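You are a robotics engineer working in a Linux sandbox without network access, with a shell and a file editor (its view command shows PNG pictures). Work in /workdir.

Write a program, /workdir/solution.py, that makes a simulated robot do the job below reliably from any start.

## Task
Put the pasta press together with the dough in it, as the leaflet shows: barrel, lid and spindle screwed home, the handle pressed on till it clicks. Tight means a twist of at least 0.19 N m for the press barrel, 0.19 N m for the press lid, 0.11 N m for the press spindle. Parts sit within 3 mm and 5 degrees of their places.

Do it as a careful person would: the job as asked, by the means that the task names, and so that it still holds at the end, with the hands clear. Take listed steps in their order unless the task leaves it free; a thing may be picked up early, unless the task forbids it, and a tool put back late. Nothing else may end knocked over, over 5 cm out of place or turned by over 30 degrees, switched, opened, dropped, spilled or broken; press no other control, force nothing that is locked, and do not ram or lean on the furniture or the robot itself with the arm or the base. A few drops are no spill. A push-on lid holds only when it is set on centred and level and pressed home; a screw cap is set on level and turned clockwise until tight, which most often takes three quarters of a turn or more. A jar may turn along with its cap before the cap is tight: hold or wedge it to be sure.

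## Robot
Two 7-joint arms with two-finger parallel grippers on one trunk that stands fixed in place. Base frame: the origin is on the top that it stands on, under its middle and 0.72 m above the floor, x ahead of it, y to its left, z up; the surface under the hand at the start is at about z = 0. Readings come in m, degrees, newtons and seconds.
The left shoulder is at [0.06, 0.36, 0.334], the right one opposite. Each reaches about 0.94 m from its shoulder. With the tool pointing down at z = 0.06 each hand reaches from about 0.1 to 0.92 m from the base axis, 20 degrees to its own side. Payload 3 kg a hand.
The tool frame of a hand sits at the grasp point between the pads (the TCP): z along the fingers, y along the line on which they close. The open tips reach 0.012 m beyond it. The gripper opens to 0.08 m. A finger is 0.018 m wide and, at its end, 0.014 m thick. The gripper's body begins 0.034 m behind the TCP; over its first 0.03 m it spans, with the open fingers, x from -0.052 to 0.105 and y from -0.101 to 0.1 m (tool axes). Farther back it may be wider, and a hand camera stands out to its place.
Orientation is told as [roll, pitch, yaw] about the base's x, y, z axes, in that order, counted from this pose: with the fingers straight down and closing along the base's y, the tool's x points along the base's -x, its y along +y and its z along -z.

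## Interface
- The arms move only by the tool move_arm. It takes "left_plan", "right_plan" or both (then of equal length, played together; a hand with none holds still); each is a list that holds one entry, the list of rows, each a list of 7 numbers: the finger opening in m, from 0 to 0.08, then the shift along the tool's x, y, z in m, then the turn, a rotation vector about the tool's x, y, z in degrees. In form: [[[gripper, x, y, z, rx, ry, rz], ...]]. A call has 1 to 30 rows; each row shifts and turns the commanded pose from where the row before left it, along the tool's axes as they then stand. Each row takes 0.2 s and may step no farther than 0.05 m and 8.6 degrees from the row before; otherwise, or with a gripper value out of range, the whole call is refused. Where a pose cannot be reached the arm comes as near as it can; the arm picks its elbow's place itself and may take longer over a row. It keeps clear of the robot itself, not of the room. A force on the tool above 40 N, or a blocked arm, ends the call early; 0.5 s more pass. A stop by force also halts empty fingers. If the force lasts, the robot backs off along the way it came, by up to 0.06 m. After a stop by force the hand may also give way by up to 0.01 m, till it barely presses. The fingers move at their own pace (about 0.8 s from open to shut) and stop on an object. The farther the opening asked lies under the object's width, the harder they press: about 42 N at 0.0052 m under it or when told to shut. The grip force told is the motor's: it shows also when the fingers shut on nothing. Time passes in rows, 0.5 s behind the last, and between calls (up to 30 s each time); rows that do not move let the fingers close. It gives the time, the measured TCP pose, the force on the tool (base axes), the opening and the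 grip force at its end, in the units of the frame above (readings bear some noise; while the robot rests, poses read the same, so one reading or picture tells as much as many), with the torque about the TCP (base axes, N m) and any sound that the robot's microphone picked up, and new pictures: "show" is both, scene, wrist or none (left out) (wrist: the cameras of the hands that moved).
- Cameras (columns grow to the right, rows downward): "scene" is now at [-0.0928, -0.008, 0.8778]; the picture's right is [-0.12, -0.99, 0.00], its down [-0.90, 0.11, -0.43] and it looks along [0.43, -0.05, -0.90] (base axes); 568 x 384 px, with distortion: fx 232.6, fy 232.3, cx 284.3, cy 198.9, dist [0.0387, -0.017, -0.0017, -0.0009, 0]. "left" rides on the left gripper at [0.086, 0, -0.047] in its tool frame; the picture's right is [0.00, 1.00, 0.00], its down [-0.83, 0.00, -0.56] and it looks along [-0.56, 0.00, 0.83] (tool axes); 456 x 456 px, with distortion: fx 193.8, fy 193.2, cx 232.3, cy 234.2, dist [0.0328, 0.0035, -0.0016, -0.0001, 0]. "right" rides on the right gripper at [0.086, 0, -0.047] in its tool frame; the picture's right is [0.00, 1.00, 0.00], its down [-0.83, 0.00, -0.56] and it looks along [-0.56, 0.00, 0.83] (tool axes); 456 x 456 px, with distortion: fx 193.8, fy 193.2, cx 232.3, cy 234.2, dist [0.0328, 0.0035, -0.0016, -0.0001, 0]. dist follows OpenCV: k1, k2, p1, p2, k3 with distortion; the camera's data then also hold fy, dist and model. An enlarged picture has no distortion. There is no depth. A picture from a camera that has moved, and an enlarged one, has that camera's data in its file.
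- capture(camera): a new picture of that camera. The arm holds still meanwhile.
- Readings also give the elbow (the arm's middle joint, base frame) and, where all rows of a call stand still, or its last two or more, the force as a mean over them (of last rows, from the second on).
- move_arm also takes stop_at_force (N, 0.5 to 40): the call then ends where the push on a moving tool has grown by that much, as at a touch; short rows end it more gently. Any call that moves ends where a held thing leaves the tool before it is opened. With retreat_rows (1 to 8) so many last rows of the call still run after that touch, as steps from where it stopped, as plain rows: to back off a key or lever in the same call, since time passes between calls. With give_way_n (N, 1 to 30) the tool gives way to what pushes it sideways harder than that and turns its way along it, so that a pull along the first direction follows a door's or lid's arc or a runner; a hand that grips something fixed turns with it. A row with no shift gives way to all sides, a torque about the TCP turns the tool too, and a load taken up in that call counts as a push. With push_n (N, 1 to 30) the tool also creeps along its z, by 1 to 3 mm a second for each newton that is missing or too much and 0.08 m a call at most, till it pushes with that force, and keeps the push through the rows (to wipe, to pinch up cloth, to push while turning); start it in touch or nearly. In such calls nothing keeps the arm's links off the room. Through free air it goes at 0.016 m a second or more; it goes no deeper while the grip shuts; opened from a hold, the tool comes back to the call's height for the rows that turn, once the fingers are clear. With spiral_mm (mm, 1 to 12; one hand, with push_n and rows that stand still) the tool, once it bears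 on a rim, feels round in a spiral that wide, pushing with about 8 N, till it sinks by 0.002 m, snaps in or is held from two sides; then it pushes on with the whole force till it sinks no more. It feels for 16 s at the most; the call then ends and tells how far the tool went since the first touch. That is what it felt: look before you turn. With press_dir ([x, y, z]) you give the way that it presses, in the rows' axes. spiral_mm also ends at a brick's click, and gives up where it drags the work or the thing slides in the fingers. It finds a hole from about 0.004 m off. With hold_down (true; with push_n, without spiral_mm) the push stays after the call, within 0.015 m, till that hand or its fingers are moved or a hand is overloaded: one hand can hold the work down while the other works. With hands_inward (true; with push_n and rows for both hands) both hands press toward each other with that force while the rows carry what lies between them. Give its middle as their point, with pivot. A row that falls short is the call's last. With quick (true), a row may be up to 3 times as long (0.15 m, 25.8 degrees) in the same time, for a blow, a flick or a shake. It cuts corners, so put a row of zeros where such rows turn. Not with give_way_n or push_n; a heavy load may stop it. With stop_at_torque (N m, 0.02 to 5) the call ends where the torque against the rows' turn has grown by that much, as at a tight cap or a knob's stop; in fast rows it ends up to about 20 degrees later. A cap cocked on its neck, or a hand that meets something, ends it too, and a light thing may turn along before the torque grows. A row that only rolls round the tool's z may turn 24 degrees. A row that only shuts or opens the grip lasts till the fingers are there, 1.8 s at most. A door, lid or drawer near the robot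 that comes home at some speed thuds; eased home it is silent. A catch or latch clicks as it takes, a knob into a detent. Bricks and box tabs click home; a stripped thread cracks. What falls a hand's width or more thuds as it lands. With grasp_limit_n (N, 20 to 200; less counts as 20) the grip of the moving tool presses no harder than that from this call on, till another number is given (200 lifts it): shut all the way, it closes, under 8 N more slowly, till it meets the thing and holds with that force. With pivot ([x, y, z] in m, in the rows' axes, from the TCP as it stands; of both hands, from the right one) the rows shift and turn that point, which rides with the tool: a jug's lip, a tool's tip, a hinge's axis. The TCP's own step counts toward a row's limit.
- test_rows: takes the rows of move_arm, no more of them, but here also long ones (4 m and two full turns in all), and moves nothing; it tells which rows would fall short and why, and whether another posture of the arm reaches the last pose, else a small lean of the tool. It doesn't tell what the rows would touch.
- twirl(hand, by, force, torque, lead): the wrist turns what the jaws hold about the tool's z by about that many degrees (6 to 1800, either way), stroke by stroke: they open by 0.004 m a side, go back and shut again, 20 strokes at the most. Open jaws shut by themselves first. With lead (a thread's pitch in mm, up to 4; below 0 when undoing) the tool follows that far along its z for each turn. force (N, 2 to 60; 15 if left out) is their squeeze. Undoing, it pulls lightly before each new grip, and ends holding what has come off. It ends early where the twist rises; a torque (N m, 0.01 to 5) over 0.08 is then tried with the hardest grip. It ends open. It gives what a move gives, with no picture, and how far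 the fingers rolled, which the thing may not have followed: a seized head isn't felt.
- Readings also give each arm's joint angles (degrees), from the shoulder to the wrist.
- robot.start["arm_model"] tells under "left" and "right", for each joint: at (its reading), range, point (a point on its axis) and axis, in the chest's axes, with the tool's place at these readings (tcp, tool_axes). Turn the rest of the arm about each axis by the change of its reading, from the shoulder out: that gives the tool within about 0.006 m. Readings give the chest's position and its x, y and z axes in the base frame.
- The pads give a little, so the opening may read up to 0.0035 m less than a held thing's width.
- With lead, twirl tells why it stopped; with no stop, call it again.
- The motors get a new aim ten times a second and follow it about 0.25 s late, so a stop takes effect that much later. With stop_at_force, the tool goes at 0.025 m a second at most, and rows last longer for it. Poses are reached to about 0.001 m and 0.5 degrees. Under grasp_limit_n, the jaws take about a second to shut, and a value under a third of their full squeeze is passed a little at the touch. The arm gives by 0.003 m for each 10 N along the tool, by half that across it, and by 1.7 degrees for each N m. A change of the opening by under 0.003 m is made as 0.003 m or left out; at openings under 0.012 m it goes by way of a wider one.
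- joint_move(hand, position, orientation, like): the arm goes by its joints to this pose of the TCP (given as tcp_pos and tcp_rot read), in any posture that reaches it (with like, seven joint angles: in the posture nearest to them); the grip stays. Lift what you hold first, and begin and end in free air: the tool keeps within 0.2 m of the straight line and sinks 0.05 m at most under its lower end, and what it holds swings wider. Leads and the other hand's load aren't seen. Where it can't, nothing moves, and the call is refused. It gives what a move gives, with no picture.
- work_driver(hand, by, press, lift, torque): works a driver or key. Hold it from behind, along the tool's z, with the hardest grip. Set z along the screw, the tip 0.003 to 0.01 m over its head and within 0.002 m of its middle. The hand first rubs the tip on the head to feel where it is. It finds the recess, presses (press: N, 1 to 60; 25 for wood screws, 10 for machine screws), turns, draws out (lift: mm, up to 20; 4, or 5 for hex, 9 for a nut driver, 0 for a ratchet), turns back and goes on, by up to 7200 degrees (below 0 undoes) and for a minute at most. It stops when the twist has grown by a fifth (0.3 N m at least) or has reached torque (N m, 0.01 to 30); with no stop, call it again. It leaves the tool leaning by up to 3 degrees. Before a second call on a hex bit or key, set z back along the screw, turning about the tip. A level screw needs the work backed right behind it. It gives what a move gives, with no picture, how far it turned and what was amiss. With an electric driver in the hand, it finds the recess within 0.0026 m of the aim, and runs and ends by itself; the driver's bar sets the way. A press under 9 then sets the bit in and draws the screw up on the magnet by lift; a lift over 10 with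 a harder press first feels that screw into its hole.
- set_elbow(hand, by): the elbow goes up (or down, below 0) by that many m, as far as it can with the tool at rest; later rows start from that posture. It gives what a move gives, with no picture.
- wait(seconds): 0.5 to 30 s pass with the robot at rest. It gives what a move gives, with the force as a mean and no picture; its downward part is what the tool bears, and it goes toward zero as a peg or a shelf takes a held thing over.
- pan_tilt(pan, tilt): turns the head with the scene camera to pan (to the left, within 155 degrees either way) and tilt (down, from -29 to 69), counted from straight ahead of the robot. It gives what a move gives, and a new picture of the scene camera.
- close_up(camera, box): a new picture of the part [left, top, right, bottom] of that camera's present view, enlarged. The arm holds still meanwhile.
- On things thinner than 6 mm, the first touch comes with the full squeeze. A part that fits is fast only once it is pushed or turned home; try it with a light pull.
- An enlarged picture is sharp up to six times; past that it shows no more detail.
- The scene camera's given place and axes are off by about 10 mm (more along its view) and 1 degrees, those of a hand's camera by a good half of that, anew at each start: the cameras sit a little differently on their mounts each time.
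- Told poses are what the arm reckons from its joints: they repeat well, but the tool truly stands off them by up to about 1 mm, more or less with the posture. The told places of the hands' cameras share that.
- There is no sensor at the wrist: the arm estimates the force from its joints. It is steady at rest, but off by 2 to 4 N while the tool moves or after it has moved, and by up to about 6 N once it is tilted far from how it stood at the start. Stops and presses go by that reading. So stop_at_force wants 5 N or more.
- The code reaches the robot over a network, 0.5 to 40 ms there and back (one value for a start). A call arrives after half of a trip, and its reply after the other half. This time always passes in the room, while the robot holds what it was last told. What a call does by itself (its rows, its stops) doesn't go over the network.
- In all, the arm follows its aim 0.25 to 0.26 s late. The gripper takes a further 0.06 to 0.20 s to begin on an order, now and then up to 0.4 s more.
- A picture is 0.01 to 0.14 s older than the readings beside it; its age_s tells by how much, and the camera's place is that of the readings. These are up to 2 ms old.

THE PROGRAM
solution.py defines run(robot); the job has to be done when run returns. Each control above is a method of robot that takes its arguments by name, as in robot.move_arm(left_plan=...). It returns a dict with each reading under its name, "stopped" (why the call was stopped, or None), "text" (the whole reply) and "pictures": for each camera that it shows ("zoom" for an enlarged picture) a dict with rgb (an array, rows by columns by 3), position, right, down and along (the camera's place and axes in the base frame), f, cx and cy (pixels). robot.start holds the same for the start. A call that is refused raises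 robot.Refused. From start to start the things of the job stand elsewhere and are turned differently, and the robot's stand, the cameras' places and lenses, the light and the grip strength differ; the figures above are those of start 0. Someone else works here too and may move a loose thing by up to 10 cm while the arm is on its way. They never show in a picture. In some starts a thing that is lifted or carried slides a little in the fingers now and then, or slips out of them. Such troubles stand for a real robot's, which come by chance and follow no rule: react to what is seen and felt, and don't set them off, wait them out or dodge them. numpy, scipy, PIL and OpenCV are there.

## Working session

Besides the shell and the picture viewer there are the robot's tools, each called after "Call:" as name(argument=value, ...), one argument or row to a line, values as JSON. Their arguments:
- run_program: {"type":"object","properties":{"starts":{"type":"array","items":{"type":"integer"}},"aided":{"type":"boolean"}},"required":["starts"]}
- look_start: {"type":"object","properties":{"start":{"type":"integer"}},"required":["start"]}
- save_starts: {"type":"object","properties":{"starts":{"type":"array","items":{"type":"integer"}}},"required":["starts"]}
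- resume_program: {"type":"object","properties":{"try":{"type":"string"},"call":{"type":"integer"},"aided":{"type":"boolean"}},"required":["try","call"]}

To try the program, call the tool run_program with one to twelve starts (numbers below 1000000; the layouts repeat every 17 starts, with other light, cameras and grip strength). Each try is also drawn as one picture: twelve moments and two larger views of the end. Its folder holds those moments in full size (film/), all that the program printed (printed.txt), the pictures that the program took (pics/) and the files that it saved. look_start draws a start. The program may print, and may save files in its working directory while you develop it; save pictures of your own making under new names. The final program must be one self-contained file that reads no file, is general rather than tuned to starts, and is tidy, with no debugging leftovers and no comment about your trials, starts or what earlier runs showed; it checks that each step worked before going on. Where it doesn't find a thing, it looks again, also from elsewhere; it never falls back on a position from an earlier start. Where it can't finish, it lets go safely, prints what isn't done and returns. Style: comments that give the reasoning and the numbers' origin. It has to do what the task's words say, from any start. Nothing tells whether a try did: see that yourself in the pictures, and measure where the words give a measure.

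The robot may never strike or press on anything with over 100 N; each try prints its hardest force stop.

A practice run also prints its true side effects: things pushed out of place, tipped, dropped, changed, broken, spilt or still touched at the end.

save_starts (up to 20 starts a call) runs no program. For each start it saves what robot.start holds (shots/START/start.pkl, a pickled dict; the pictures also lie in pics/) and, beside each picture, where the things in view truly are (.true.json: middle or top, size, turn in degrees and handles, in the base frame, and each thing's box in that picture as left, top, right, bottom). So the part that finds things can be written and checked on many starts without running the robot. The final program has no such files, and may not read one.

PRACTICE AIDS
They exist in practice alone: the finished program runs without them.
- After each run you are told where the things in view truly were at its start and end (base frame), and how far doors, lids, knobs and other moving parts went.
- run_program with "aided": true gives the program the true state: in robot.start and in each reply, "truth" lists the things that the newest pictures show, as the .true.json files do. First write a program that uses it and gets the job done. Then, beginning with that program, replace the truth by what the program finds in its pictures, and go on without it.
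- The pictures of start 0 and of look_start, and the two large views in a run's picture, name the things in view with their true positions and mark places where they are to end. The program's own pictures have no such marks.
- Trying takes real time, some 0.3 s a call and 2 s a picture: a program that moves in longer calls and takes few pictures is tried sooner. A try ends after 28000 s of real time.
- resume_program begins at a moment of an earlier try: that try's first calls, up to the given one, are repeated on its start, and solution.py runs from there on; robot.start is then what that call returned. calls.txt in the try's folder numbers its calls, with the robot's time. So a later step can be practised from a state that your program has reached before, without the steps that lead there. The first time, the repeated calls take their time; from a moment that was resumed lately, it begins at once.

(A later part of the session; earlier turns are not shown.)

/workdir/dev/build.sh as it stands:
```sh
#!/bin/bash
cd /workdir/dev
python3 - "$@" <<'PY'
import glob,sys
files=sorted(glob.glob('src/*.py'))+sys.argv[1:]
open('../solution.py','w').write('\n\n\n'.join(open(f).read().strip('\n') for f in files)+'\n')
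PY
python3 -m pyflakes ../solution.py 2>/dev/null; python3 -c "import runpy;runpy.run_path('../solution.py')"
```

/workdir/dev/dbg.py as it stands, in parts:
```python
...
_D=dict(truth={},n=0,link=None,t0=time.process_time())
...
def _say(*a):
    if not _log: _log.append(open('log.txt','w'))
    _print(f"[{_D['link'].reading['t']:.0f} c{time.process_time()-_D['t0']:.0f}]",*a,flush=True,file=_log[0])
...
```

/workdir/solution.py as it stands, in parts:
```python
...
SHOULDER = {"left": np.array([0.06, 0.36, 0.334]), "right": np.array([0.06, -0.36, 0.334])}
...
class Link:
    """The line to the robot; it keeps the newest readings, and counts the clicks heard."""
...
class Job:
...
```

View /workdir/runs/058_start13606/film.png

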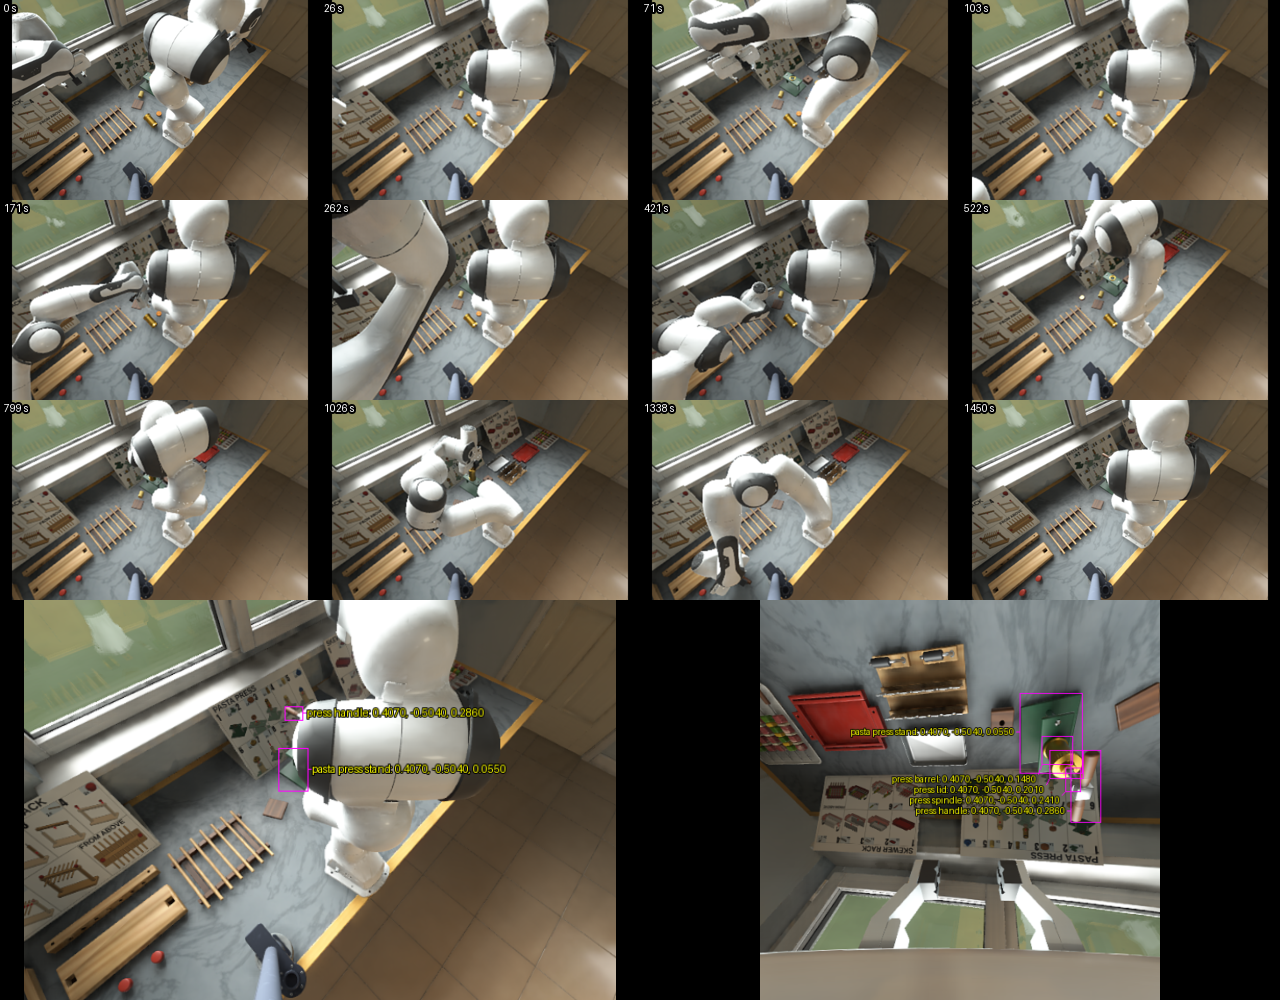

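```bash
cd /workdir/runs/058_start13606; awk '$2>118 && $2<560 {printf "%s:%s:%s ", $1,$2,substr($4,1,5)}' calls.txt | fold -w 220; echo; ls pics | grep png | sed -n '1,400p' | tr '\n' ' ' | cut -c1-1800; cat /workdir/dev/dbg.py | head -80
```

```text
79:118.6:move_ 80:118.6:captu 81:119.9:move_ 82:120.0:captu 83:121.3:move_ 84:121.3:captu 85:122.4:move_ 86:122.5:captu 87:123.0:close 88:123.4:close 89:132.9:close 90:135.6:close 91:136.0:close 92:136.4:close 93:137.9:c
lose 94:161.7:move_ 95:164.1:joint 96:166.7:joint 97:168.2:joint 98:169.5:joint 99:170.6:joint 100:172.5:joint 101:175.6:joint 102:205.0:move_ 103:207.6:joint 104:209.7:joint 105:211.9:joint 106:212.9:joint 107:214.9:joi
nt 108:217.6:joint 109:219.3:joint 110:247.9:move_ 111:251.7:joint 112:254.5:joint 113:258.3:joint 114:260.1:joint 115:261.8:joint 116:263.1:joint 117:268.7:joint 118:269.9:joint 119:272.1:joint 120:273.4:joint 121:275.1
:joint 122:276.6:joint 123:278.7:joint 124:279.8:joint 125:280.8:joint 126:282.5:joint 127:284.6:joint 128:286.7:joint 129:288.7:joint 130:290.7:joint 131:320.2:move_ 132:322.8:joint 133:325.1:joint 134:326.5:joint 135:3
27.6:joint 136:327.7:close 137:329.4:move_ 138:335.9:move_ 139:338.2:move_ 140:339.2:move_ 141:339.9:move_ 142:342.6:move_ 143:344.4:move_ 144:345.9:move_ 145:377.2:move_ 146:380.4:joint 147:382.1:joint 148:383.9:joint 1
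49:385.1:joint 150:387.6:joint 151:390.5:joint 152:390.6:close 153:394.6:move_ 154:395.3:move_ 155:396.0:move_ 156:396.7:move_ 157:397.5:move_ 158:397.5:close 159:399.8:move_ 160:400.6:move_ 161:402.4:move_ 162:403.5:mov
e_ 163:404.9:move_ 164:404.9:close 165:409.1:joint 166:411.3:joint 167:413.4:joint 168:413.5:close 169:414.9:move_ 170:415.6:move_ 171:416.3:move_ 172:417.0:move_ 173:420.8:move_ 174:422.0:move_ 175:423.4:move_ 176:424.7
:move_ 177:427.0:move_ 178:428.5:joint 179:430.2:joint 180:432.0:move_ 181:433.0:joint 182:434.8:move_ 183:435.8:joint 184:437.6:move_ 185:438.6:joint 186:441.3:move_ 187:442.3:joint 188:445.1:move_ 189:446.1:joint 190:4
47.9:move_ 191:448.9:joint 192:450.6:move_ 193:451.6:joint 194:453.4:move_ 195:454.4:joint 196:456.1:move_ 197:457.1:joint 198:458.8:move_ 199:459.8:joint 200:461.5:move_ 201:462.5:joint 202:465.3:move_ 203:466.3:joint 2
04:469.1:move_ 205:470.1:joint 206:471.9:move_ 207:472.8:joint 208:475.6:move_ 209:476.6:joint 210:479.4:move_ 211:480.4:joint 212:483.2:move_ 213:484.2:joint 214:487.0:move_ 215:487.9:joint 216:490.8:move_ 217:491.7:joi
nt 218:494.5:move_ 219:495.5:joint 220:498.2:move_ 221:499.2:joint 222:501.9:move_ 223:502.9:joint 224:505.7:move_ 225:506.6:joint 226:509.4:move_ 227:510.4:joint 228:513.2:move_ 229:516.7:joint 230:518.3:joint 231:520.0
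:joint 232:521.7:joint 233:523.2:joint 234:523.2:close 235:525.6:move_ 236:526.4:move_ 237:527.1:move_ 238:527.8:move_ 239:528.5:move_ 240:528.5:close 241:530.8:move_ 242:531.6:move_ 243:533.2:move_ 244:534.3:move_ 245:5
35.6:move_ 246:535.6:close 247:538.3:joint 248:540.2:joint 249:540.2:close 250:540.4:close 251:541.8:move_ 252:542.5:move_ 253:543.2:move_ 254:543.9:move_ 255:544.0:close 256:544.1:close 257:545.3:move_ 258:546.0:move_ 2
59:546.7:move_ 260:547.5:move_ 261:547.5:close 262:547.6:close 263:548.4:move_ 264:549.1:move_ 265:549.9:move_ 266:550.6:move_ 267:550.6:close 268:550.7:close 269:551.6:move_ 270:552.3:move_ 271:553.0:move_ 272:553.7:mov
e_ 273:553.7:close 274:553.9:close 275:555.5:move_ 276:556.6:move_ 277:558.1:move_ 278:558.1:close 
000_left.png 000_right.png 000_scene.png 001_left.png 002_right.png 003_zoom.png 004_zoom.png 005_zoom.png 006_zoom.png 010_left.png 013_left.png 015_left.png 017_left.png 020_left.png 021_zoom.png 022_zoom.png 024_zoom.png 025_zoom.png 026_zoom.png 027_zoom.png 028_zoom.png 029_zoom.png 031_zoom.png 032_zoom.png 033_zoom.png 035_zoom.png 036_zoom.png 037_zoom.png 045_right.png 047_right.png 049_right.png 051_right.png 054_right.png 055_zoom.png 056_zoom.png 057_zoom.png 058_zoom.png 060_zoom.png 061_zoom.png 062_zoom.png 064_zoom.png 065_zoom.png 066_zoom.png 072_left.png 074_left.png 077_left.png 079_left.png 081_left.png 082_zoom.png 083_zoom.png 085_zoom.png 086_zoom.png 087_zoom.png 088_zoom.png 094_right.png 096_right.png 098_right.png 100_right.png 103_right.png 104_zoom.png 105_zoom.png 106_zoom.png 108_zoom.png 109_zoom.png 110_zoom.png 111_zoom.png 177_zoom.png 195_zoom.png 202_zoom.png 208_zoom.png 212_zoom.png 283_zoom.png 289_zoom.png 295_zoom.png 298_zoom.png 299_zoom.png 304_zoom.png 305_zoom.png 310_zoom.png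 311_zoom.png 317_zoom.png 318_zoom.png 323_zoom.png 324_zoom.png 328_zoom.png 336_zoom.png 342_zoom.png 350_zoom.png 353_zoom.png 370_zoom.png 377_zoom.png 383_zoom.png 387_zoom.png 388_zoom.png 393_zoom.png 398_zoom.png 403_zoom.png 412_zoom.png 427_zoom.png 433_zoom.png 446_zoom.png 450_zoom.png 451_zoom.png 457_zoom.png 462_zoom.png 467_zoom.png 474_zoom.png 480_zoom.png 483_zoom.png 492_zoom.png 499_zoom.png 500_zoom.png 503_zoom.png 504_zoom.png 509_zoom.png 510_zoom.png 516_zoom.png 522_zoom.png 528_zoom.png 536_zoom.png 539_zoom.png 540_zoom.png 545_zoom.png 546_zoom.png 551_zoom.png 552_zoom.png 557_zoom.png 558_zoom.png 565_zoom.png 577_zoom.png 581_zoom.png 589_zoom.png 595_zoom.png 596_zoom.png 601_zoom.png 602_zoom.png 606_zoom.png 607_zo


# ---- development logging
import pickle,time,os
_D=dict(truth={},n=0,link=None,t0=time.process_time())
_N={'pasta press stand':STAND,'bronze pasta die':DIE,'pasta dough':DOUGH,'press piston':PISTON,'press barrel':BARREL,'press lid':LID,'press spindle':SPINDLE,'press handle':HANDLE,'spindle holder':HOLDER,'dough board':BOARD}
np.set_printoptions(precision=4,suppress=True,linewidth=220)
_log=[];_print=print
def _say(*a):
    if not _log: _log.append(open('log.txt','w'))
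    _print(f"[{_D['link'].reading['t']:.0f} c{time.process_time()-_D['t0']:.0f}]",*a,flush=True,file=_log[0])
def print(*a):
    _say('>>>',*a);_D['np']=_D.get('np',0)+1
    if _D["np"]>12: _print('too many troubles');raise SystemExit
    if str(a[0]).startswith(('Not done','Stopped','The press')): _print(*a)
def _call(self,control,**k):
    _D['link']=self
    if time.time()-_D.setdefault('w0',time.time())>4200: _print('dev time limit');raise SystemExit
    try: r=_call0(self,control,**k)
    except Refusal as e: _say('REFUSED',control,np.round(k.get('like',[])),str(e)[:200]);raise
    for t in r.get('truth') or []:
        if t['name'] in _N: _D['truth'][_N[t['name']]]=t
    if 'left_tcp_pos' in r:
        extra=' | '.join(l for l in r['text'].split('\n') if l and not l.startswith(('left_','right_','chest','head pan','t:','truth')))
        if r['stopped'] or 'heard' in extra or control=='twirl' or 'spiral_mm' in k:
            s=k.get('hand') or ('left' if 'left_plan' in k else 'right')
            _say('   ',control,{a:b for a,b in k.items() if 'plan' not in a and a not in('like','position','orientation')},'z',r[s+'_tcp_pos'][2],'F',r[s+'_ft_force'],'Tz',r[s+'_wrist_torque'][2],'w',r[s+'_gripper_width'],('grip %.1f '%r[s+'_gripper_force'])+' | '.join(x for x in extra.split(' | ') if 'joints allow' not in x).replace('the commanded pose now lies on the row','').replace('the force on the tool changed by as much as was asked','touch')[:200])
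    return r
_call0=Link.call;Link.call=_call
def _err(part,at):
    part=DOUGH if part.name=='dough' else part
    t=_D['truth'].get(OWNER.get(part,part))
    if t is None: return ''
    m=apply(at,OWNER.get(part,part).shape.middle)
    return f"err {((m-t['centre'])*1000).round(1)} true {t['tilt']}/{t['yaw']:.0f}"
_last=[]
def _matched(views,part,poses,radius,others=(),freedom=LOOSE,keep=2):
    r=_matched0(views,part,poses,radius,others,freedom,keep);_last.append((views[-1],part,r,others,poses,freedom));del _last[:-40];return r
_matched0=matched;matched=_matched
def _pic(tag,*more):
    v0=_last[-1][0];view,part,(w,at),others,poses,freedom=max([l for l in _last if l[0] is v0][-2:] if tag in('locate',) else [l for l in _last if l[0] is v0],key=lambda l:l[2][0])
    _D['n']+=1;name=f"d{_D['n']:03d}_{tag}_{part.name.split()[-1]}"
    im=view.rgb.copy();p,px,n,wt=edges_in(view,part.shape,at,5*view.pixel_size(apply(at,part.shape.middle)),others)
    for u,k in zip(px,wt): cv2.circle(im,(int(round(u[0])),int(round(u[1]))),1,(255,0,0) if k==1 else (0,255,255),-1)
    cv2.imwrite(name+'.jpg',im[...,::-1])
    nm={id(p.shape):p.name for p in [*_N.values(),*OWNER]}
    pickle.dump(dict(rgb=view.rgb,f=view.f,centre=view.centre,camera=view.camera,cast=view.cast,tool=view.own[0][1],opening=2*view.own[0][0].solids[1].frame[1,3],part=part.name,at=at,poses=poses,freedom=freedom,others=[(nm[id(s)],a) for s,a in others],truth={k.name:v for k,v in _D['truth'].items()}),open(name+'.pkl','wb'))
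    _say(' ',name,f'w {w:.2f} at {at[:3,3]} tilt {angle_between(at[:3,2],Z):.1f} yaw {np.degrees(np.arctan2(at[1,0],at[0,0])):.0f}',_err(part,at),*more)
def _wrap(cls,name,after=None,before=None):
    f=getattr(cls,name)
    def g(self,*a,**k):
        if before: before(self,*a,**k)
        r=None
        try:
            r=f(self,*a,**k);return r
        finally:
            if after:
                try: after(self,r,*a,**k)
                except Exception as e: print('dbg',name,repr(e))
    setattr(cls,name,g)
def _hold(h):
    if h is None: return "DRAG"
    g=h.grasp;return f"hold p{(g[:3,3]*1000).round(1)} tilt {angle_between(g[:3,2],-Z)*np.sign(g[2,0]):.1f} w{h.width*1000:.0f}"
for _n in ('locate','aim','seated'): _wrap(Looker,_n,(lambda n:lambda s,r,*a,**k:_last and _pic(n))(_n),lambda *a,**k:_last.clear())
_wrap(Looker,'in_hand',lambda s,r,arm,*a:_pic('hand',_hold(arm.held.hold),'open',arm.opening,'grip',arm.read('gripper_force')))
_wrap(Looker,'look_down',lambda s,r,v,aside,wanted,w:(_say('vantage',v,{p.name:round(float(x),2) for p,x in w.items()}),_D.update(w=w)))
_wrap(Looker,'survey',lambda s,r,wanted,*a:[_say('   ',p.name,apply(at,p.shape.middle),f'tilt {angle_between(at[:3,2],Z):.0f}',_err(p,at)) for p,at in s.scene.loose.items() if p in wanted])
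def _route(tag):
    def g(s,r,*a):
        _say(tag,s.part.name,f'merit {r.merit:.2f}',*((r.arm.side,_hold(r.hold),'q',r.moves[0].joints.round(),'seat',r.seat and r.seat.mouth,r.base[:2,3] if r.seat else '','HANDOVER '+_hold(r.taker.hold) if r.taker else '') if r.moves else ()))
        if not r.moves: pickle.dump(dict(loose={p.name:a for p,a in s.scene.loose.items()},fitted={p.name:a for p,a in s.scene.fitted.items()},rough=s.scene.rough),open('scene_fail.pkl','wb'))
    return g
_wrap(Router,'first',_route('FIRST'));_wrap(Router,'next',_route('NEXT'))
_wrap(Handler,'lower',lambda s,r,arm,goal,*a,**k:_say('  lowered',((arm.tool-goal)[:3,3]*1000).round(1),'F',arm.force))
def _scene(s,name): pickle.dump(dict(loose={p.name:a for p,a in s.scene.loose.items()},fitted={p.name:a for p,a in s.scene.fitted.items()},rough=s.scene.rough,joints=[a.joints for a in s.mover.arms]),open(name+'.pkl','wb'))
_wrap(Looker,'survey',lambda s,r,wanted,*a:len(wanted)>1 and _scene(s,'scene'))
_hs0=hole_sign
def hole_sign(view,at):
    r=_hs0(view,at)
    if r==r:
```

```bash
cd /workdir/dev; cat src/30_planner.py src/82_moving.py
```

```text
# ----------------------------------------------------- the robot's own shape
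# Rows of balls (x, y, z, radius). The robot keeps its links off itself but not off
# the room, so every move is first checked against this model.

def rod(start, end, radius):
    count = int(np.linalg.norm(np.subtract(end, start)) / (0.8 * radius)) + 2
    return np.c_[np.linspace(start, end, count), np.full(count, radius)]


def rods(*each):
    return np.vstack([rod(*r) for r in each])


# Links 1 to 7, on the straight arm, from the shoulder.
LINK_BALLS = (
    rods(((0, 0, -0.16), (0, -0.07, -0.01), 0.062)),
    rods(((0, 0, 0), (0, 0.07, 0), 0.06), ((0, 0.05, 0.05), (0, 0, 0.16), 0.062)),
    rods(((0, 0, 0.2), (0.0825, 0.055, 0.316), 0.06)),
    rods(((0.0825, -0.055, 0.316), (0, 0, 0.42), 0.06)),
    rods(((0, 0, 0.45), (0, 0.01, 0.49), 0.06), ((0, 0.06, 0.55), (0, 0.09, 0.66), 0.038),
         ((0, 0.08, 0.7), (0, 0.04, 0.7), 0.054)),
    rods(((0, 0, 0.7), (0.088, 0, 0.7), 0.052), ((0.088, 0, 0.74), (0.088, 0, 0.67), 0.048)),
    rods(((0.088, 0, 0.64), (0.088, 0, 0.625), 0.046)),
)
LINK_OF_BALL = np.concatenate([[i] * len(b) for i, b in enumerate(LINK_BALLS, 1)])
LINK_RADII = np.vstack(LINK_BALLS)[:, 3]
# The head's post with its foot and bracket, in the base frame.
TRUNK_BALLS = rods(((0, 0, 0.005), (0, 0, 0.04), 0.052), ((-0.12, 0, 0.095), (0.04, 0, 0.095), 0.034),
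                   ((0, 0, 0.12), (0, 0, 0.8), 0.028), ((-0.08, 0, 0.86), (-0.04, 0, 0.86), 0.11))
ARM_BASE_BALLS = rods(((-0.09, 0, -0.28), (0, 0, -0.28), 0.08), ((0, 0, -0.25), (0, 0, -0.21), 0.066))
FIXED_BALLS = np.vstack([TRUNK_BALLS, *(ARM_BASE_BALLS + [*shoulder, 0] for shoulder in SHOULDER.values())])
# The robot stops a hand 0.1 m from the middle plane of an arm's base, well before they would touch
# (found with test_rows); with the margins that are added below, these balls come to that.
KEEP_OFF_BALLS = grid((-0.03, 0, 0.03, 0.06), (-0.36, 0.36), (0.04, 0.075, 0.11), [0.096])
# The hand in tool axes: the bar of its body, the box on its back, the camera on its stalk.
PALM_BALLS = rods(((0.008, -0.09, -0.046), (0.008, 0.09, -0.046), 0.0125),
                  ((-0.008, -0.09, -0.046), (-0.008, 0.09, -0.046), 0.0125),
                  ((0, -0.083, -0.066), (0, 0.083, -0.066), 0.023),
                  ((0, -0.08, -0.102), (0, 0.08, -0.102), 0.029),
                  ((-0.035, -0.006, -0.055), (-0.035, 0.006, -0.065), 0.022),
                  ((0.04, 0, -0.085), (0.07, 0, -0.07), 0.014), ((0.084, 0, -0.064), (0.088, 0, -0.068), 0.024))
# One finger, y counted from its pad: 18 mm wide, 14 mm thick at the tip, bent outward behind it.
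FINGER_BALLS = np.array([[x, 0.007, z, 0.007] for x in (-0.003, 0.003) for z in (0.005, -0.004)]
                        + [[0, 0.015, -0.016, 0.01], [0, 0.018, -0.028, 0.011]])
TIP = 0.012  # the fingers reach this far beyond the TCP
WIDE = 0.08  # the greatest opening


def hand_balls(opening):
    finger = FINGER_BALLS + [0, opening / 2, 0, 0]
    return np.vstack([PALM_BALLS, finger, finger * [1, -1, 1, 1]])


def link_centres(side, joints):
    frames = link_frames(side, joints)[1:]
    mirror = [1, SENSE[side][0], 1]  # the left arm is the right one's mirror image
    return np.concatenate([apply(f, b[:, :3] * mirror) for f, b in zip(frames, LINK_BALLS)], 1)


def placed(frame, balls):
    return np.c_[apply(frame, balls[:, :3]), balls[:, 3]]


def link_balls(side, joints):
    return np.c_[link_centres(side, joints)[0], LINK_RADII]


def robot_balls(side, joints):
    """One whole arm with its open hand, in the base frame."""
    return np.vstack([link_balls(side, joints), placed(tool_poses(side, joints)[0], hand_balls(WIDE))])


def ball_gaps(centres, radii, others, other_radii):
    """Least gap between two sets of balls, for each of n placings of the first (or of both)."""
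    square = ((centres ** 2).sum(-1)[..., None] + (others ** 2).sum(-1)[..., None, :]
              - 2 * centres @ np.swapaxes(others, -1, -2))
    return (np.sqrt(np.maximum(square, 0)) - radii[:, None] - other_radii).min((-1, -2))


# ------------------------------------------------------------------ planning

AMPLE = 0.04  # more room than this counts no more
ARM_MARGIN = 0.012  # the links' balls are rough, and the arm picks its own elbow in a straight move
SELF_MARGIN = 0.008
JOINT_MARGIN = 8  # degrees; nearer to the end of a joint's range, the robot refuses moves or falls short


class Space:
    """The room that one arm has, among clouds of obstacle points and beside the other arm."""

    def __init__(self, side, points, neighbour, load, floor, shunned):
        self.side, self.floor = side, floor
        self.shunned = np.reshape(shunned, (-1, 7))  # postures that have led to trouble
        self.tree = cKDTree(np.vstack([points, [[0, 0, -1]]]))
        self.load = load  # balls in tool axes
        self.robot = np.vstack([FIXED_BALLS, KEEP_OFF_BALLS, neighbour])

    def among_things(self, centres, radii):
        found = self.tree.query(centres, distance_upper_bound=radii.max() + AMPLE)[0]
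        return np.minimum(found - radii, AMPLE).min(-1)

    def hand_room(self, tools, opening, table=True):
        """Room round the hand and its load. With table False, the fingers and the load may
        come down to the table top."""
        balls = np.vstack([hand_balls(opening), self.load])
        centres, radii = apply(tools, balls[:, :3]), balls[:, 3]
        above = (centres[..., 2] - radii)[:, :None if table else len(PALM_BALLS)].min(-1) - self.floor
        return np.min([self.among_things(centres, radii), above,
                       ball_gaps(centres, radii, self.robot[:, :3], self.robot[:, 3]) - SELF_MARGIN / 2], 0)

    def arm_room(self, joints):
        """Room round the links, and between the arm's outer and inner parts."""
        centres = link_centres(self.side, joints)
        moving, inner, outer = LINK_OF_BALL >= 3, np.isin(LINK_OF_BALL, (1, 2)), LINK_OF_BALL >= 5
        hand = np.vstack([hand_balls(WIDE)[::2], self.load[::3]])
        ends = np.concatenate([centres[:, outer], apply(tool_poses(self.side, joints), hand[:, :3])], 1)
        links, radii = centres[:, moving], LINK_RADII[moving]
        forearm = np.flatnonzero(LINK_OF_BALL == 5)[:-3]
        return np.min([
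            self.among_things(links, radii) - ARM_MARGIN,
            (links[..., 2] - radii).min(-1) - self.floor - ARM_MARGIN,
            (np.hypot(np.maximum(links[..., 0] + 0.05, 0), links[..., 1]) - radii).min(-1),  # not behind the post
            # The robot refuses to come near itself, so this gap counts half.
            (ball_gaps(links, radii, self.robot[:, :3], self.robot[:, 3]) - SELF_MARGIN) / 2,
            ball_gaps(ends, np.r_[LINK_RADII[outer], hand[:, 3]], centres[:, inner], LINK_RADII[inner]) - SELF_MARGIN,
            ball_gaps(ends[:, outer.sum():], hand[:, 3], centres[:, forearm], LINK_RADII[forearm])], 0)

    def room(self, joints, opening):
        return np.minimum(self.hand_room(tool_poses(self.side, joints), opening), self.arm_room(joints))

    def rate(self, strokes, opening, near, spin=(0, 0), least=2 * MM):
        """For each stroke (n, m, 4, 4: tool poses passed in one straight move) the best posture
        at its first pose, and a merit of up to 0, or -inf where there is none. The last joint
        has to be free to turn the tool by spin (degrees back and forth) besides."""
        count, length = strokes.shape[:2]
        merit, best = np.full(count, -np.inf), np.zeros((count, 7))
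        hand = self.hand_room(strokes.reshape(-1, 4, 4), opening, False).reshape(count, length).min(1)
        rolls = np.arange(JOINT_LOW[6] + JOINT_MARGIN + 1, JOINT_HIGH[6] - JOINT_MARGIN, 3.0)
        ends = rolls[:, None] + SENSE[self.side][6] * np.array(spin)
        rolls = rolls[((ends > JOINT_LOW[6]) & (ends < JOINT_HIGH[6])).all(1)]
        for i in np.flatnonzero(hand > least):
            joints = postures(self.side, np.tile(strokes[i], (len(rolls), 1, 1)), np.repeat(rolls, length))
            joints = joints.reshape(len(rolls), length, 4, 7).swapaxes(1, 2).reshape(-1, length, 7)
            slack = joint_room(joints).min(1)
            swing = np.ptp(joints, axis=1).max(1)
            good = (slack > JOINT_MARGIN) & (swing < 50)
            joints, slack, swing = joints[good], slack[good], swing[good]
            if not len(joints):
                continue
            # Away from the joints' ends, with a bent elbow and an untwisted arm, near the given posture.
            first = joints[:, 0]
            cost = (shortfall(slack, 20) + 3 * shortfall(slack - JOINT_MARGIN, 6)
                    + shortfall(joints[..., 3].min(1) - 27, 35) + swing / 200
                    + (np.abs(first[:, 2]) + np.abs(first[:, 4])) / 600 + np.abs(first - near).sum(1) / 2000
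                    + 2 * (np.abs(first[:, None] - self.shunned).max(-1) < 25).sum(1))
            order, total = np.argsort(cost), np.full(len(cost), np.inf)
            # The odd postures are tried only where the plain ones are cramped.
            for few in (np.r_[order[:4], order[4:34:3]], order[34::4]):
                if len(few) and total.min() > cost[few[0]] + 0.3:
                    arm = self.arm_room(joints[few].reshape(-1, 7)).reshape(-1, length).min(1)
                    total[few] = np.where(arm > 0, cost[few] + shortfall(arm, 0.025), np.inf)
            merit[i], best[i] = -total.min() - 2 * shortfall(hand[i], 0.025), first[np.argmin(total)]
        return merit, best

    def passable(self, a, b, opening, need):
        """Is the straight way in joint angles clear? Near an end that has less room than is
        needed, that end's room has to do."""
        span = np.abs(b - a).max()
        share = np.linspace(0, 1, int(span / 2) + 3)
        room = self.room(a + share[:, None] * (b - a), opening)
        allowed = np.minimum(room[0] + share * span * MM / 2, room[-1] + (1 - share) * span * MM / 2)
        return bool((room >= np.minimum(need, allowed - 2 * MM)).all())

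    def path(self, start, goal, opening, rng):
        """Postures that lead from start to goal, or None. Two trees grow toward each other
        through random postures, then the corners are cut."""
        for need, tries in ((0.02, 150), (0.008, 500)):
            if self.passable(start, goal, opening, need):
                return [goal]
            trees = [[[start]], [[goal]]]
            for n in range(tries):
                grow, meet = trees[n % 2], trees[1 - n % 2]
                # Most ways round lie a little above the straight one; a few need a wide detour.
                toward = start + rng.random() * (goal - start) + rng.normal(0, 10 + n / 4, 7)
                toward[1] -= 15 * rng.random()
                toward = np.clip(toward, JOINT_LOW + JOINT_MARGIN, JOINT_HIGH - JOINT_MARGIN)
                stem = min(grow, key=lambda way: np.abs(way[-1] - toward).sum())
                node = stem[-1] + (toward - stem[-1]) * min(1, 50 / np.abs(toward - stem[-1]).max())
                if self.room(node, opening)[0] < need or not self.passable(stem[-1], node, opening, need):
                    continue
                grow.append(stem + [node])
                rest = min(meet, key=lambda way: np.abs(way[-1] - node).sum())
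                if self.passable(node, rest[-1], opening, need):
                    way = grow[-1] + rest[::-1]
                    return self.shortened(way[::-1] if n % 2 else way, opening, need)
        return None

    def shortened(self, way, opening, need):
        out, i = [], 0
        while i < len(way) - 1:
            i = next((j for j in range(len(way) - 1, i + 1, -1) if self.passable(way[i], way[j], opening, need)), i + 1)
            out.append(way[i])
        return out


def shortfall(value, enough):
    """0 where there is enough, rising to 1 where there is none."""
    return np.clip(1 - value / enough, 0, 2) ** 2


# --------------------------------------------------------- moving the two arms

# The idle arm waits folded, with its hand high and out to its own side.
PARKED = np.array([-50.0, -35, 0, 130, 0, 75, -45])
NO_LOAD = np.zeros((0, 4))


def load_balls(held):
    if not held:
        return NO_LOAD
    points = apply(inverse(held.hold.grasp), held.part.shape.cloud(0.012))
    return np.c_[points, np.full(len(points), 0.006)]


class Move(NamedTuple):
    merit: float
    choice: int  # which of the strokes offered
    stroke: np.ndarray
    joints: np.ndarray


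class Mover:
    """Plans for one arm at a time, with the other one parked."""

    def __init__(self, link, scene):
        self.scene = scene
        self.arms = [Arm(link, side) for side in SHOULDER]
        self.active, self.posture = None, None  # the arm that set out last, and where to
        self.floor = CEILING  # until the table has been surveyed, the arms keep above all that may be on it
        # After a failure, chance is added to the merits so that something else is tried.
        self.restless, self.chance = 0.0, np.random.default_rng(0)
        self.shunned = {arm: [] for arm in self.arms}
        self.mishaps = []  # tool poses at which a grasp went wrong

    @property
    def carrier(self):
        return next((arm for arm in self.arms if arm.held), None)

    def partner(self, arm):
        return self.arms[arm is self.arms[0]]

    def space(self, arm, but=(), beside=None, load=NO_LOAD):
        """The arm's room beside the other arm's balls, by default those of its parked posture."""
        beside = robot_balls(self.partner(arm).side, PARKED) if beside is None else beside
        return Space(arm.side, self.scene.points(*but), beside + [0, 0, 0, SELF_MARGIN], load, self.floor,
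                     self.shunned[arm])

    def moves(self, space, strokes, opening, costs=0.0, **options):
        """The strokes that the arm can make, the best first."""
        strokes = np.array(strokes)
        if not len(strokes):
            return []
        arm = self.arms[space.side == "right"]
        merits, joints = space.rate(strokes, opening, arm.joints, **options)
        merits = merits - costs - self.restless * self.chance.random(len(strokes))
        merits[lowest_finger(strokes.reshape(-1, 4, 4), opening).reshape(len(strokes), -1).min(1) < -1.2 * MM] = -np.inf
        return [Move(merits[i], i, strokes[i], joints[i]) for i in np.argsort(-merits) if np.isfinite(merits[i])]

    def either(self, moves_of):
        """The arm with the better moves, and those; the one that is out already saves time."""
        options = [(arm, moves_of(arm)) for arm in self.arms]
        return max(options, key=lambda o: o[1][0].merit + 0.7 * (o[0] is self.active) if o[1] else -np.inf)

    def reach(self, arm, joints):
        """Take the arm to a posture by a way that is clear; False where there is none."""
        partner = self.partner(arm)
        beside = np.vstack([robot_balls(partner.side, partner.joints), placed(partner.tool, load_balls(partner.held))])
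        space = self.space(arm, beside=beside, load=load_balls(arm.held))
        way = space.path(arm.joints, joints, arm.opening, self.chance)
        return bool(way) and arm.swing(way)

    def park(self, arm):
        if gap(arm.tool, tool_poses(arm.side, PARKED)[0])[0] > 0.02 and not self.reach(arm, PARKED):
            raise Trouble(f"the {arm.side} arm has no way to its side")

    def begin(self, arm, moves, alone=True):
        """Bring the hand to the start of the first of the moves to which there is a way."""
        if alone:
            self.park(self.partner(arm))
        self.active = arm
        for move in moves[:4]:
            self.posture = move.joints
            if self.reach(arm, move.joints):
                arm.settle(move.stroke[0], 1.5 * MM)
                return move
            self.shun()
        raise Trouble(f"the {arm.side} arm finds no way")

    def shun(self):
        if self.posture is not None:
            self.shunned[self.active].append(self.posture)
        self.posture = None
```

```bash
cd /workdir/dev; cat src/60_arm.py src/80_scene.py src/20_kinematics.py
```

```text
# ---------------------------------------------------------------------- arms

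class Trouble(Exception):
    """A step did not go as it should. The job takes it up again from a fresh look."""


class Hopeless(Exception):
    """Trying again would not help."""


class Hindered(Trouble):
    """An arm did not get where it was sent."""


class Refusal(Trouble):
    """The robot did not take a call."""


class Lost(Trouble):
    """A thing has to be looked for again, first near a spot."""

    def __init__(self, part, spot, why):
        super().__init__(why)
        self.part, self.spot = part, spot


class Link:
    """The line to the robot; it keeps the newest readings, and counts the clicks heard."""

    def __init__(self, robot):
        self.robot, self.reading, self.clicks = robot, robot.start, 0

    def call(self, control, **arguments):
        try:
            reply = getattr(self.robot, control)(**arguments)
        except self.robot.Refused as refusal:
            raise Refusal(f"{control} was refused: {refusal}") from refusal
        if "left_tcp_pos" in reply:
            self.reading = reply
            self.clicks += bool(re.search("heard.*(snap|click)", reply["text"]))
        return reply


class Arm:
    SHORTEST_LEG, LONGEST_LEG = 12, 70  # degrees of any joint in one joint move

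    def __init__(self, link, side):
        self.link, self.side = link, side
        self.asked = min(self.opening, WIDE)  # every row repeats the opening that was last asked for
        self.held = None
        self.cut_short = False  # the last call, for whatever reason

    def call(self, control, **arguments):
        """Tells why the call was stopped, if it was. The robot also tells of a loss where a soft
        thing merely gives, so it is the grip that says whether the part is still there."""
        stopped = self.link.call(control, **arguments)["stopped"]
        self.cut_short = bool(stopped)
        if self.held and not self.gripping and not any(self.grips_after_all() for _ in range(3)):
            part, self.held = self.held.part, None
            self.jaws(self.opening + 0.008)  # what may still touch the pads is not to be dragged along
            raise Lost(part, self.tool[:3, 3], f"the {part.name} has slipped out of the fingers")
        return None if stopped and "left the tool" in stopped else stopped

    def grips_after_all(self):
        """A grip on something soft slackens to 1 N, and its reading wavers by half of that."""
        self.link.call("wait", seconds=0.5)
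        return self.gripping

    def read(self, name):
        return np.array(self.link.reading[f"{self.side}_{name}"])

    tool = property(lambda self: told_tool(self.link.reading, self.side))
    joints = property(lambda self: self.read("joint angles"))
    opening = property(lambda self: float(self.read("gripper_width")))
    squeeze = property(lambda self: float(self.read("gripper_force")))
    gripping = property(lambda self: self.squeeze > 0.35 and self.opening > 3 * MM)  # empty jaws read up to 0.3 N
    force = property(lambda self: self.read("ft_force"))

    def play(self, steps, **options):
        """Rows from (shift, turn) steps in tool axes. Tells why the call was stopped, if it was."""
        rows = [[float(self.asked), *map(float, step)] for step in steps]
        for i in range(0, len(rows), 30):
            stopped = self.call("move_arm", **{self.side + "_plan": [rows[i:i + 30]]}, **options)
            if stopped:
                return stopped
        return None

    def slide(self, goal, pace=0.01, **options):
        """A straight move at pace m a row; at 0.01, a bump stays well under 100 N."""
        distance, angle = gap(self.tool, goal)
        way = between(self.tool, goal, int(max(distance / pace, angle / 6)) + 2)
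        steps = inverse(way[:-1]) @ way[1:]
        return self.play(np.c_[steps[:, :3, 3], Rotation.from_matrix(steps[:, :3, :3]).as_rotvec(degrees=True)],
                         **options)

    def settle(self, goal, within=0.5 * MM, pace=0.01):
        """A straight move through free air; the arm stops up to 1 mm short, so the rest is added."""
        for _ in range(4):
            distance, angle = gap(self.tool, goal)
            if distance < within and angle < within / MM:
                return
            stopped = self.slide(goal, pace)
            if stopped:
                raise Hindered(f"the {self.side} arm was stopped: {stopped}")
        if gap(self.tool, goal)[0] > within + 2 * MM:
            raise Hindered(f"the {self.side} arm falls short")

    def jaws(self, opening, **options):
        self.asked = float(np.clip(opening, 0, WIDE))
        self.play(np.zeros((2, 6)), **options)

    def swing(self, way):
        """Go through the postures by joint moves. False where the robot refuses to; the arm then
        goes back the way it came, so as not to be left in a tight place."""
        way = [self.joints, *way]
        for i, (start, end) in enumerate(zip(way, way[1:])):
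            if not self.leg(start, end):
                all(self.leg(self.joints, back) for back in way[i::-1])
                return False
        return True

    def leg(self, start, end):
        """One joint move. A long one is halved so that it keeps to the way that was checked,
        and so is a refused one: with a load, the robot takes a wrist through its dead point
        only in short steps."""
        span = np.abs(end - start).max()
        if span <= self.LONGEST_LEG:
            tool = tool_poses(self.side, end)[0]
            angles = Rotation.from_matrix(tool[:3, :3] @ TOOL_DOWN).as_euler("xyz", degrees=True)
            try:
                stopped = self.call("joint_move", hand=self.side, position=tool[:3, 3].tolist(),
                                    orientation=angles.tolist(), like=end.tolist())
            except Refusal:
                if span < self.SHORTEST_LEG:
                    return False
            else:
                if stopped:
                    raise Hindered(f"the {self.side} arm was stopped: {stopped}")
                left = np.abs(self.joints - end).max()
                return self.leg(self.joints, end) if 10 < left < span - 1 and self.cut_short else True
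        return self.leg(start, (start + end) / 2) and self.leg((start + end) / 2, end)


# ------------------------------------------------------ what is known of the table

class Scene:
    """Where the things were last seen, and the relief of everything else."""

    MAP_CELL, MAP_CORNER, MAP_SIZE = 5 * MM, np.array([-0.2, -1.1]), (220, 440)

    def __init__(self):
        self.loose = {}  # the stand, the holder and the parts that are not in the press: their poses
        self.fitted = {}  # the parts in the press: the heights of their feet
        self.hole = None  # which way the hole in the handle faces, once that has been looked at
        self.reliefs = {}  # by vantage
        self.cells = self.MAP_CORNER + (grid(*map(np.arange, self.MAP_SIZE)) + 0.5) * self.MAP_CELL
        self.seen = np.zeros(len(self.cells), bool)
        self.rough = np.zeros((0, 3))

    def on_axis(self, height):
        return shifted(self.loose[STAND], height * Z)

    def bearer(self, seat):
        """The pose of what bears a seat, or None where that is not known."""
        return self.loose.get(HOLDER if seat is IN_HOLDER else STAND)

    def things(self, *but):
        press = {part: self.on_axis(height) for part, height in self.fitted.items() if STAND in self.loose}
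        return [(part, at) for part, at in {**self.loose, **press}.items() if part not in but]

    def shapes(self, *but):
        return [(part.shape, at) for part, at in self.things(*but)]

    def points(self, *but):
        return np.vstack([self.rough] + [apply(at, part.cloud) for part, at in self.things(*but)])

    def crowded(self, part, at, things):
        """Would the part reach well into one of the things?"""
        body = apply(at, part.cloud[::7])
        return any(thing.shape.holds(apply(inverse(place), body)).mean() > 0.12
                   or np.linalg.norm(apply(place, thing.shape.middle) - apply(at, part.shape.middle)) < 0.01
                   for thing, place in things)

    def add_relief(self, vantage, views, robot):
        """Keep what stands out over the table's noise (7 mm), but not the robot (balls) and the
        known things: those have exact shapes, and some will move."""
        points = relief(views)
        points = points[(points[:, 2] > 7 * MM) & (np.abs(points[:, 1] - vantage[1]) < 0.34)]
        points = points[ball_gaps(points[:, None], np.zeros(1), robot[:, :3], robot[:, 3]) > 0.03]
        self.reliefs[vantage] = points
        self.seen |= in_sight(views[-1], np.c_[self.cells, np.zeros(len(self.cells))])
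        known = np.vstack([[[-1, 0, 0]]] + [apply(at, part.cloud) for part, at in self.things()])
        solid, plan = cKDTree(known), cKDTree(known[:, :2])
        heights = np.zeros(self.MAP_SIZE)
        for key, points in self.reliefs.items():
            # Highlights on metal seem to lie at any depth, so all over a thing's plan view goes, too.
            points = points[(solid.query(points, distance_upper_bound=0.03)[0] > 0.02)
                            & (plan.query(points[:, :2], distance_upper_bound=0.03)[0] > 0.008)]
            self.reliefs[key] = points
            cells = ((points[:, :2] - self.MAP_CORNER) / self.MAP_CELL).astype(int)
            inside = ((cells >= 0) & (cells < self.MAP_SIZE)).all(1)
            np.maximum.at(heights, tuple(cells[inside].T), points[inside, 2])
        # The arm's shadow moves between the pictures and shows as low thin lines, and a chance match
        # as a speck. So a low thing has to be 2 cm broad, and a higher one cover six cells.
        heights = ndimage.grey_closing(heights, 3)
        patches = ndimage.label(heights > 0.018, np.ones((3, 3)))[0]
        real = (patches > 0) & (np.bincount(patches.ravel())[patches] >= 6)
        heights = np.where(real, heights, ndimage.grey_opening(heights, 4)) - 3 * MM
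        # Ahead of the robot, ground that no picture has shown counts as built up. So does the table's
        # back, behind the leaflets: a long edge such as a sill looks alike all along, and shows only in patches.
        heights.flat[self.cells[:, 0] > np.where(self.seen, 0.7, 0.45)] = CEILING
        tops, feet = heights.ravel(), ndimage.minimum_filter(heights, 3).ravel()
        self.rough = np.vstack([np.c_[self.cells, tops - down][tops - down > np.maximum(feet - MM, 0)]
                                for down in np.arange(0, CEILING, 8 * MM)])

    def spots(self, part, count=5):
        """Bare places for setting the part down: near the stand, apart from each other."""
        spots = grid(np.arange(0.15, 0.56, 0.02), np.arange(-0.7, 0.71, 0.02), [0])
        room = cKDTree(self.points(part)[:, :2]).query(spots[:, :2])[0] - part.shape.bounds[1, 0]
        for shoulder in SHOULDER.values():
            room[np.linalg.norm(spots[:, :2] - shoulder[:2], axis=1) < 0.2] = 0
        merit = 4 * np.minimum(room, 0.06) - np.linalg.norm(spots - self.loose[STAND][:3, 3], axis=1)
        found = []
        for i in np.argsort(-merit):
            if room[i] > 0.022 and len(found) < count and all(np.linalg.norm(spots[i] - s) > 0.09 for s in found):
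                found.append(spots[i])
        return [pose(spot) for spot in found]
# -------------------------------------------------------------- kinematics
# The chain is robot.start["arm_model"] wound back to a straight, upright arm
# (joint 6 reads 180 there), in m from the shoulder. The left arm's roll joints
# count the other way round.

SHOULDER = {"left": np.array([0.06, 0.36, 0.334]), "right": np.array([0.06, -0.36, 0.334])}
SENSE = {"left": np.array([-1, 1, -1, 1, -1, 1, -1]), "right": np.ones(7)}
STRAIGHT = np.array([0, 0, 0, 0, 0, 180, 0])
JOINT_LOW = np.array([-164, -99, -164, 6, -164, -33, -209])
JOINT_HIGH = np.array([164, 99, 164, 169, 164, 179, 119])  # the elbow ends early: the forearm nears the upper arm
ELBOW, WRIST, TCP = np.array([[0.0825, 0, 0.316], [0, 0, 0.7], [0.088, 0, 0.493]])
JOINT_AXES = (Z, Y, Z, Y, Z, Y, -Z)
JOINT_POINTS = (np.zeros(3),) * 3 + (ELBOW, WRIST, WRIST, TCP)


def link_frames(side, joints):
    """Frames of the base and the seven links for rows of joint readings: (8, n, 4, 4)."""
    angles = (np.atleast_2d(joints) - STRAIGHT) * SENSE[side]
    frames = [pose(np.tile(SHOULDER[side], (len(angles), 1)))]
    for axis, point, angle in zip(JOINT_AXES, JOINT_POINTS, angles.T):
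        rotation = turn(axis, angle)
        frames.append(frames[-1] @ pose(point - rotation @ point, rotation))
    return np.array(frames)


def tool_poses(side, joints):
    return link_frames(side, joints)[7] @ pose(TCP, TOOL_DOWN)


def postures(side, tools, roll):
    """Inverse kinematics in closed form. The seventh joint's reading (roll, one for each
    tool pose) settles the arm's spare freedom; two wrist and two shoulder branches remain.
    Gives (n, 4, 7) readings, NaN where a branch does not exist or passes a joint's range."""
    def times(matrices, vectors):
        return np.einsum("...ij,...j->...i", matrices, vectors)

    def bearing(v):
        return np.degrees(np.arctan2(v[..., 0], v[..., 2]))

    def arccos(c):
        return np.degrees(np.arccos(np.where(np.abs(c) <= 1, c, np.nan)))

    def heading(v):
        return np.degrees(np.arctan2(v[..., 1], v[..., 0]))

    q7 = roll * SENSE[side][6]
    link6 = tools[:, :3, :3] @ TOOL_DOWN @ turn(Z, q7)
    wrist = tools[:, :3, 3] - SHOULDER[side] + link6 @ (WRIST - TCP)
    forearm = WRIST - ELBOW
    a, b = np.linalg.norm(ELBOW), np.linalg.norm(forearm)
    q4 = bearing(ELBOW) - bearing(forearm) + arccos(((wrist ** 2).sum(1) - a * a - b * b) / (2 * a * b))
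    in_link4 = turn(Y, -q4) @ ELBOW + forearm
    in_link6 = times(np.swapaxes(link6, 1, 2), wrist)
    spread = arccos(in_link4[:, 2] / np.hypot(in_link6[:, 0], in_link6[:, 2]))
    branches = []
    for q6 in (spread - bearing(in_link6), -spread - bearing(in_link6)):
        q5 = heading(in_link4) - heading(times(turn(Y, q6), in_link6))
        link3 = link6 @ turn(Y, -q6) @ turn(Z, -q5) @ turn(Y, -q4)
        q1, q2 = heading(link3[:, :, 2]), arccos(link3[:, 2, 2] * (1 - 1e-12))
        q3 = 180 - heading(link3[:, 2, :])
        branches += [[q1, q2, q3, q4, q5, q6, q7], [q1 + 180, -q2, q3 + 180, q4, q5, q6, q7]]
    joints = np.transpose(branches, (2, 0, 1)) * SENSE[side] + STRAIGHT
    joints = (joints - JOINT_LOW) % 360 + JOINT_LOW
    joints[~(joints <= JOINT_HIGH).all(-1)] = np.nan
    return joints


def joint_room(joints):
    """Degrees left to the nearest end of a joint's range."""
    return np.minimum(joints - JOINT_LOW, JOINT_HIGH - joints).min(-1)
```

```bash
cd /workdir/dev; cat > x11.py <<'EOF'
_call1=Link.call
def _call2(self,control,**k):
    before={s:np.array(self.reading[s+'_joint angles']) for s in SHOULDER}
    r=_call1(self,control,**k)
    if control=='joint_move':
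        s=k['hand'];_say('JM',s,'from',before[s].round(),'like',np.round(k['like']),'got',np.round(r[s+'_joint angles']),'tcp',r[s+'_tcp_pos'],'elbow',r[s+'_elbow'],'F',r[s+'_ft_force'],r['stopped'] and r['stopped'][:90])
        if r['stopped'] and 'limit' in r['stopped']:
            _D['hits']=_D.get('hits',0)+1
            _say(r['text'])
            for cam in ('scene','left'):
                p=self.robot.capture(camera=cam)['pictures'][cam];cv2.imwrite(f"hit{_D['hits']}_{cam}.png",p['rgb'][...,::-1])
            if _D['hits']>=2: raise SystemExit
    if self.reading['t']>560: raise SystemExit
    return r
Link.call=_call2
Job.leave=lambda self:None
EOF
./build.sh dbg.py x11.py; grep -n "CEILING *=" -B3 -A2 ../solution.py
```

```text
977-
978-# ------------------------------------------------- what stands on the table
979-
980:CEILING = 0.27  # nothing on the table is taken to be taller than this
981-
982-
```

Call:
run_program(
  starts=[13606],
  aided=true,
)

```text
start 13606: the program ran to its end; ended at 560 s after 287 calls; force stops 0; side effects: none; picture: runs/059_start13606/film.png
truly, at the start (base frame, m): pasta press stand middle [0.407, -0.504, 0.055], turned 7.0 degrees; bronze pasta die middle [0.196, -0.362, 0.008], turned -153.0 degrees; pasta dough middle [0.406, -0.378, 0.017], turned -150.0 degrees; press piston middle [0.267, -0.59, 0.013], turned -103.0 degrees; press barrel middle [0.192, -0.278, 0.026], turned 176.0 degrees; press lid middle [0.281, -0.669, 0.017], turned 103.0 degrees; press spindle middle [0.169, -0.625, 0.01], turned -110.0 degrees; press handle middle [0.188, -0.486, 0.01], turned 170.0 degrees; rack handle middle [0.209, -0.78, 0.045], turned 0.0 degrees; rack handle middle [0.209, -0.9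, 0.045], turned 0.0 degrees; drying rod middle [0.355, -0.061, 0.017], turned -90.0 degrees; drying rod middle [0.348, -0.101, 0.017], turned -90.0 degrees; drying rod middle [0.351, -0.021, 0.017], turned -90.0 degrees; drying rod middle [0.35, -0.141, 0.017], turned -90.0 degrees; rod rest middle [0.35, -0.062, 0.01], turned -90.0 degrees; drying rod middle [0.345, -0.181, 0.017], turned -90.0 degrees
truly, at the end (base frame, m): pasta press stand middle [0.407, -0.504, 0.055], turned 7.0 degrees; bronze pasta die middle [0.407, -0.504, 0.11], turned 109.0 degrees; pasta dough middle [0.406, -0.378, 0.017], turned -150.0 degrees; press piston middle [0.267, -0.59, 0.013], turned -103.0 degrees; press barrel middle [0.549, -0.14, 0.026], turned 176.0 degrees; press lid middle [0.281, -0.669, 0.017], turned 103.0 degrees; press spindle middle [0.169, -0.625, 0.01], turned -110.0 degrees; press handle middle [0.188, -0.486, 0.01], turned 170.0 degrees; drying rack leaflet middle [0.649, 0.27, 0.118], turned -90.0 degrees
Not done: barrel, dough, piston, lid, spindle, handle
```

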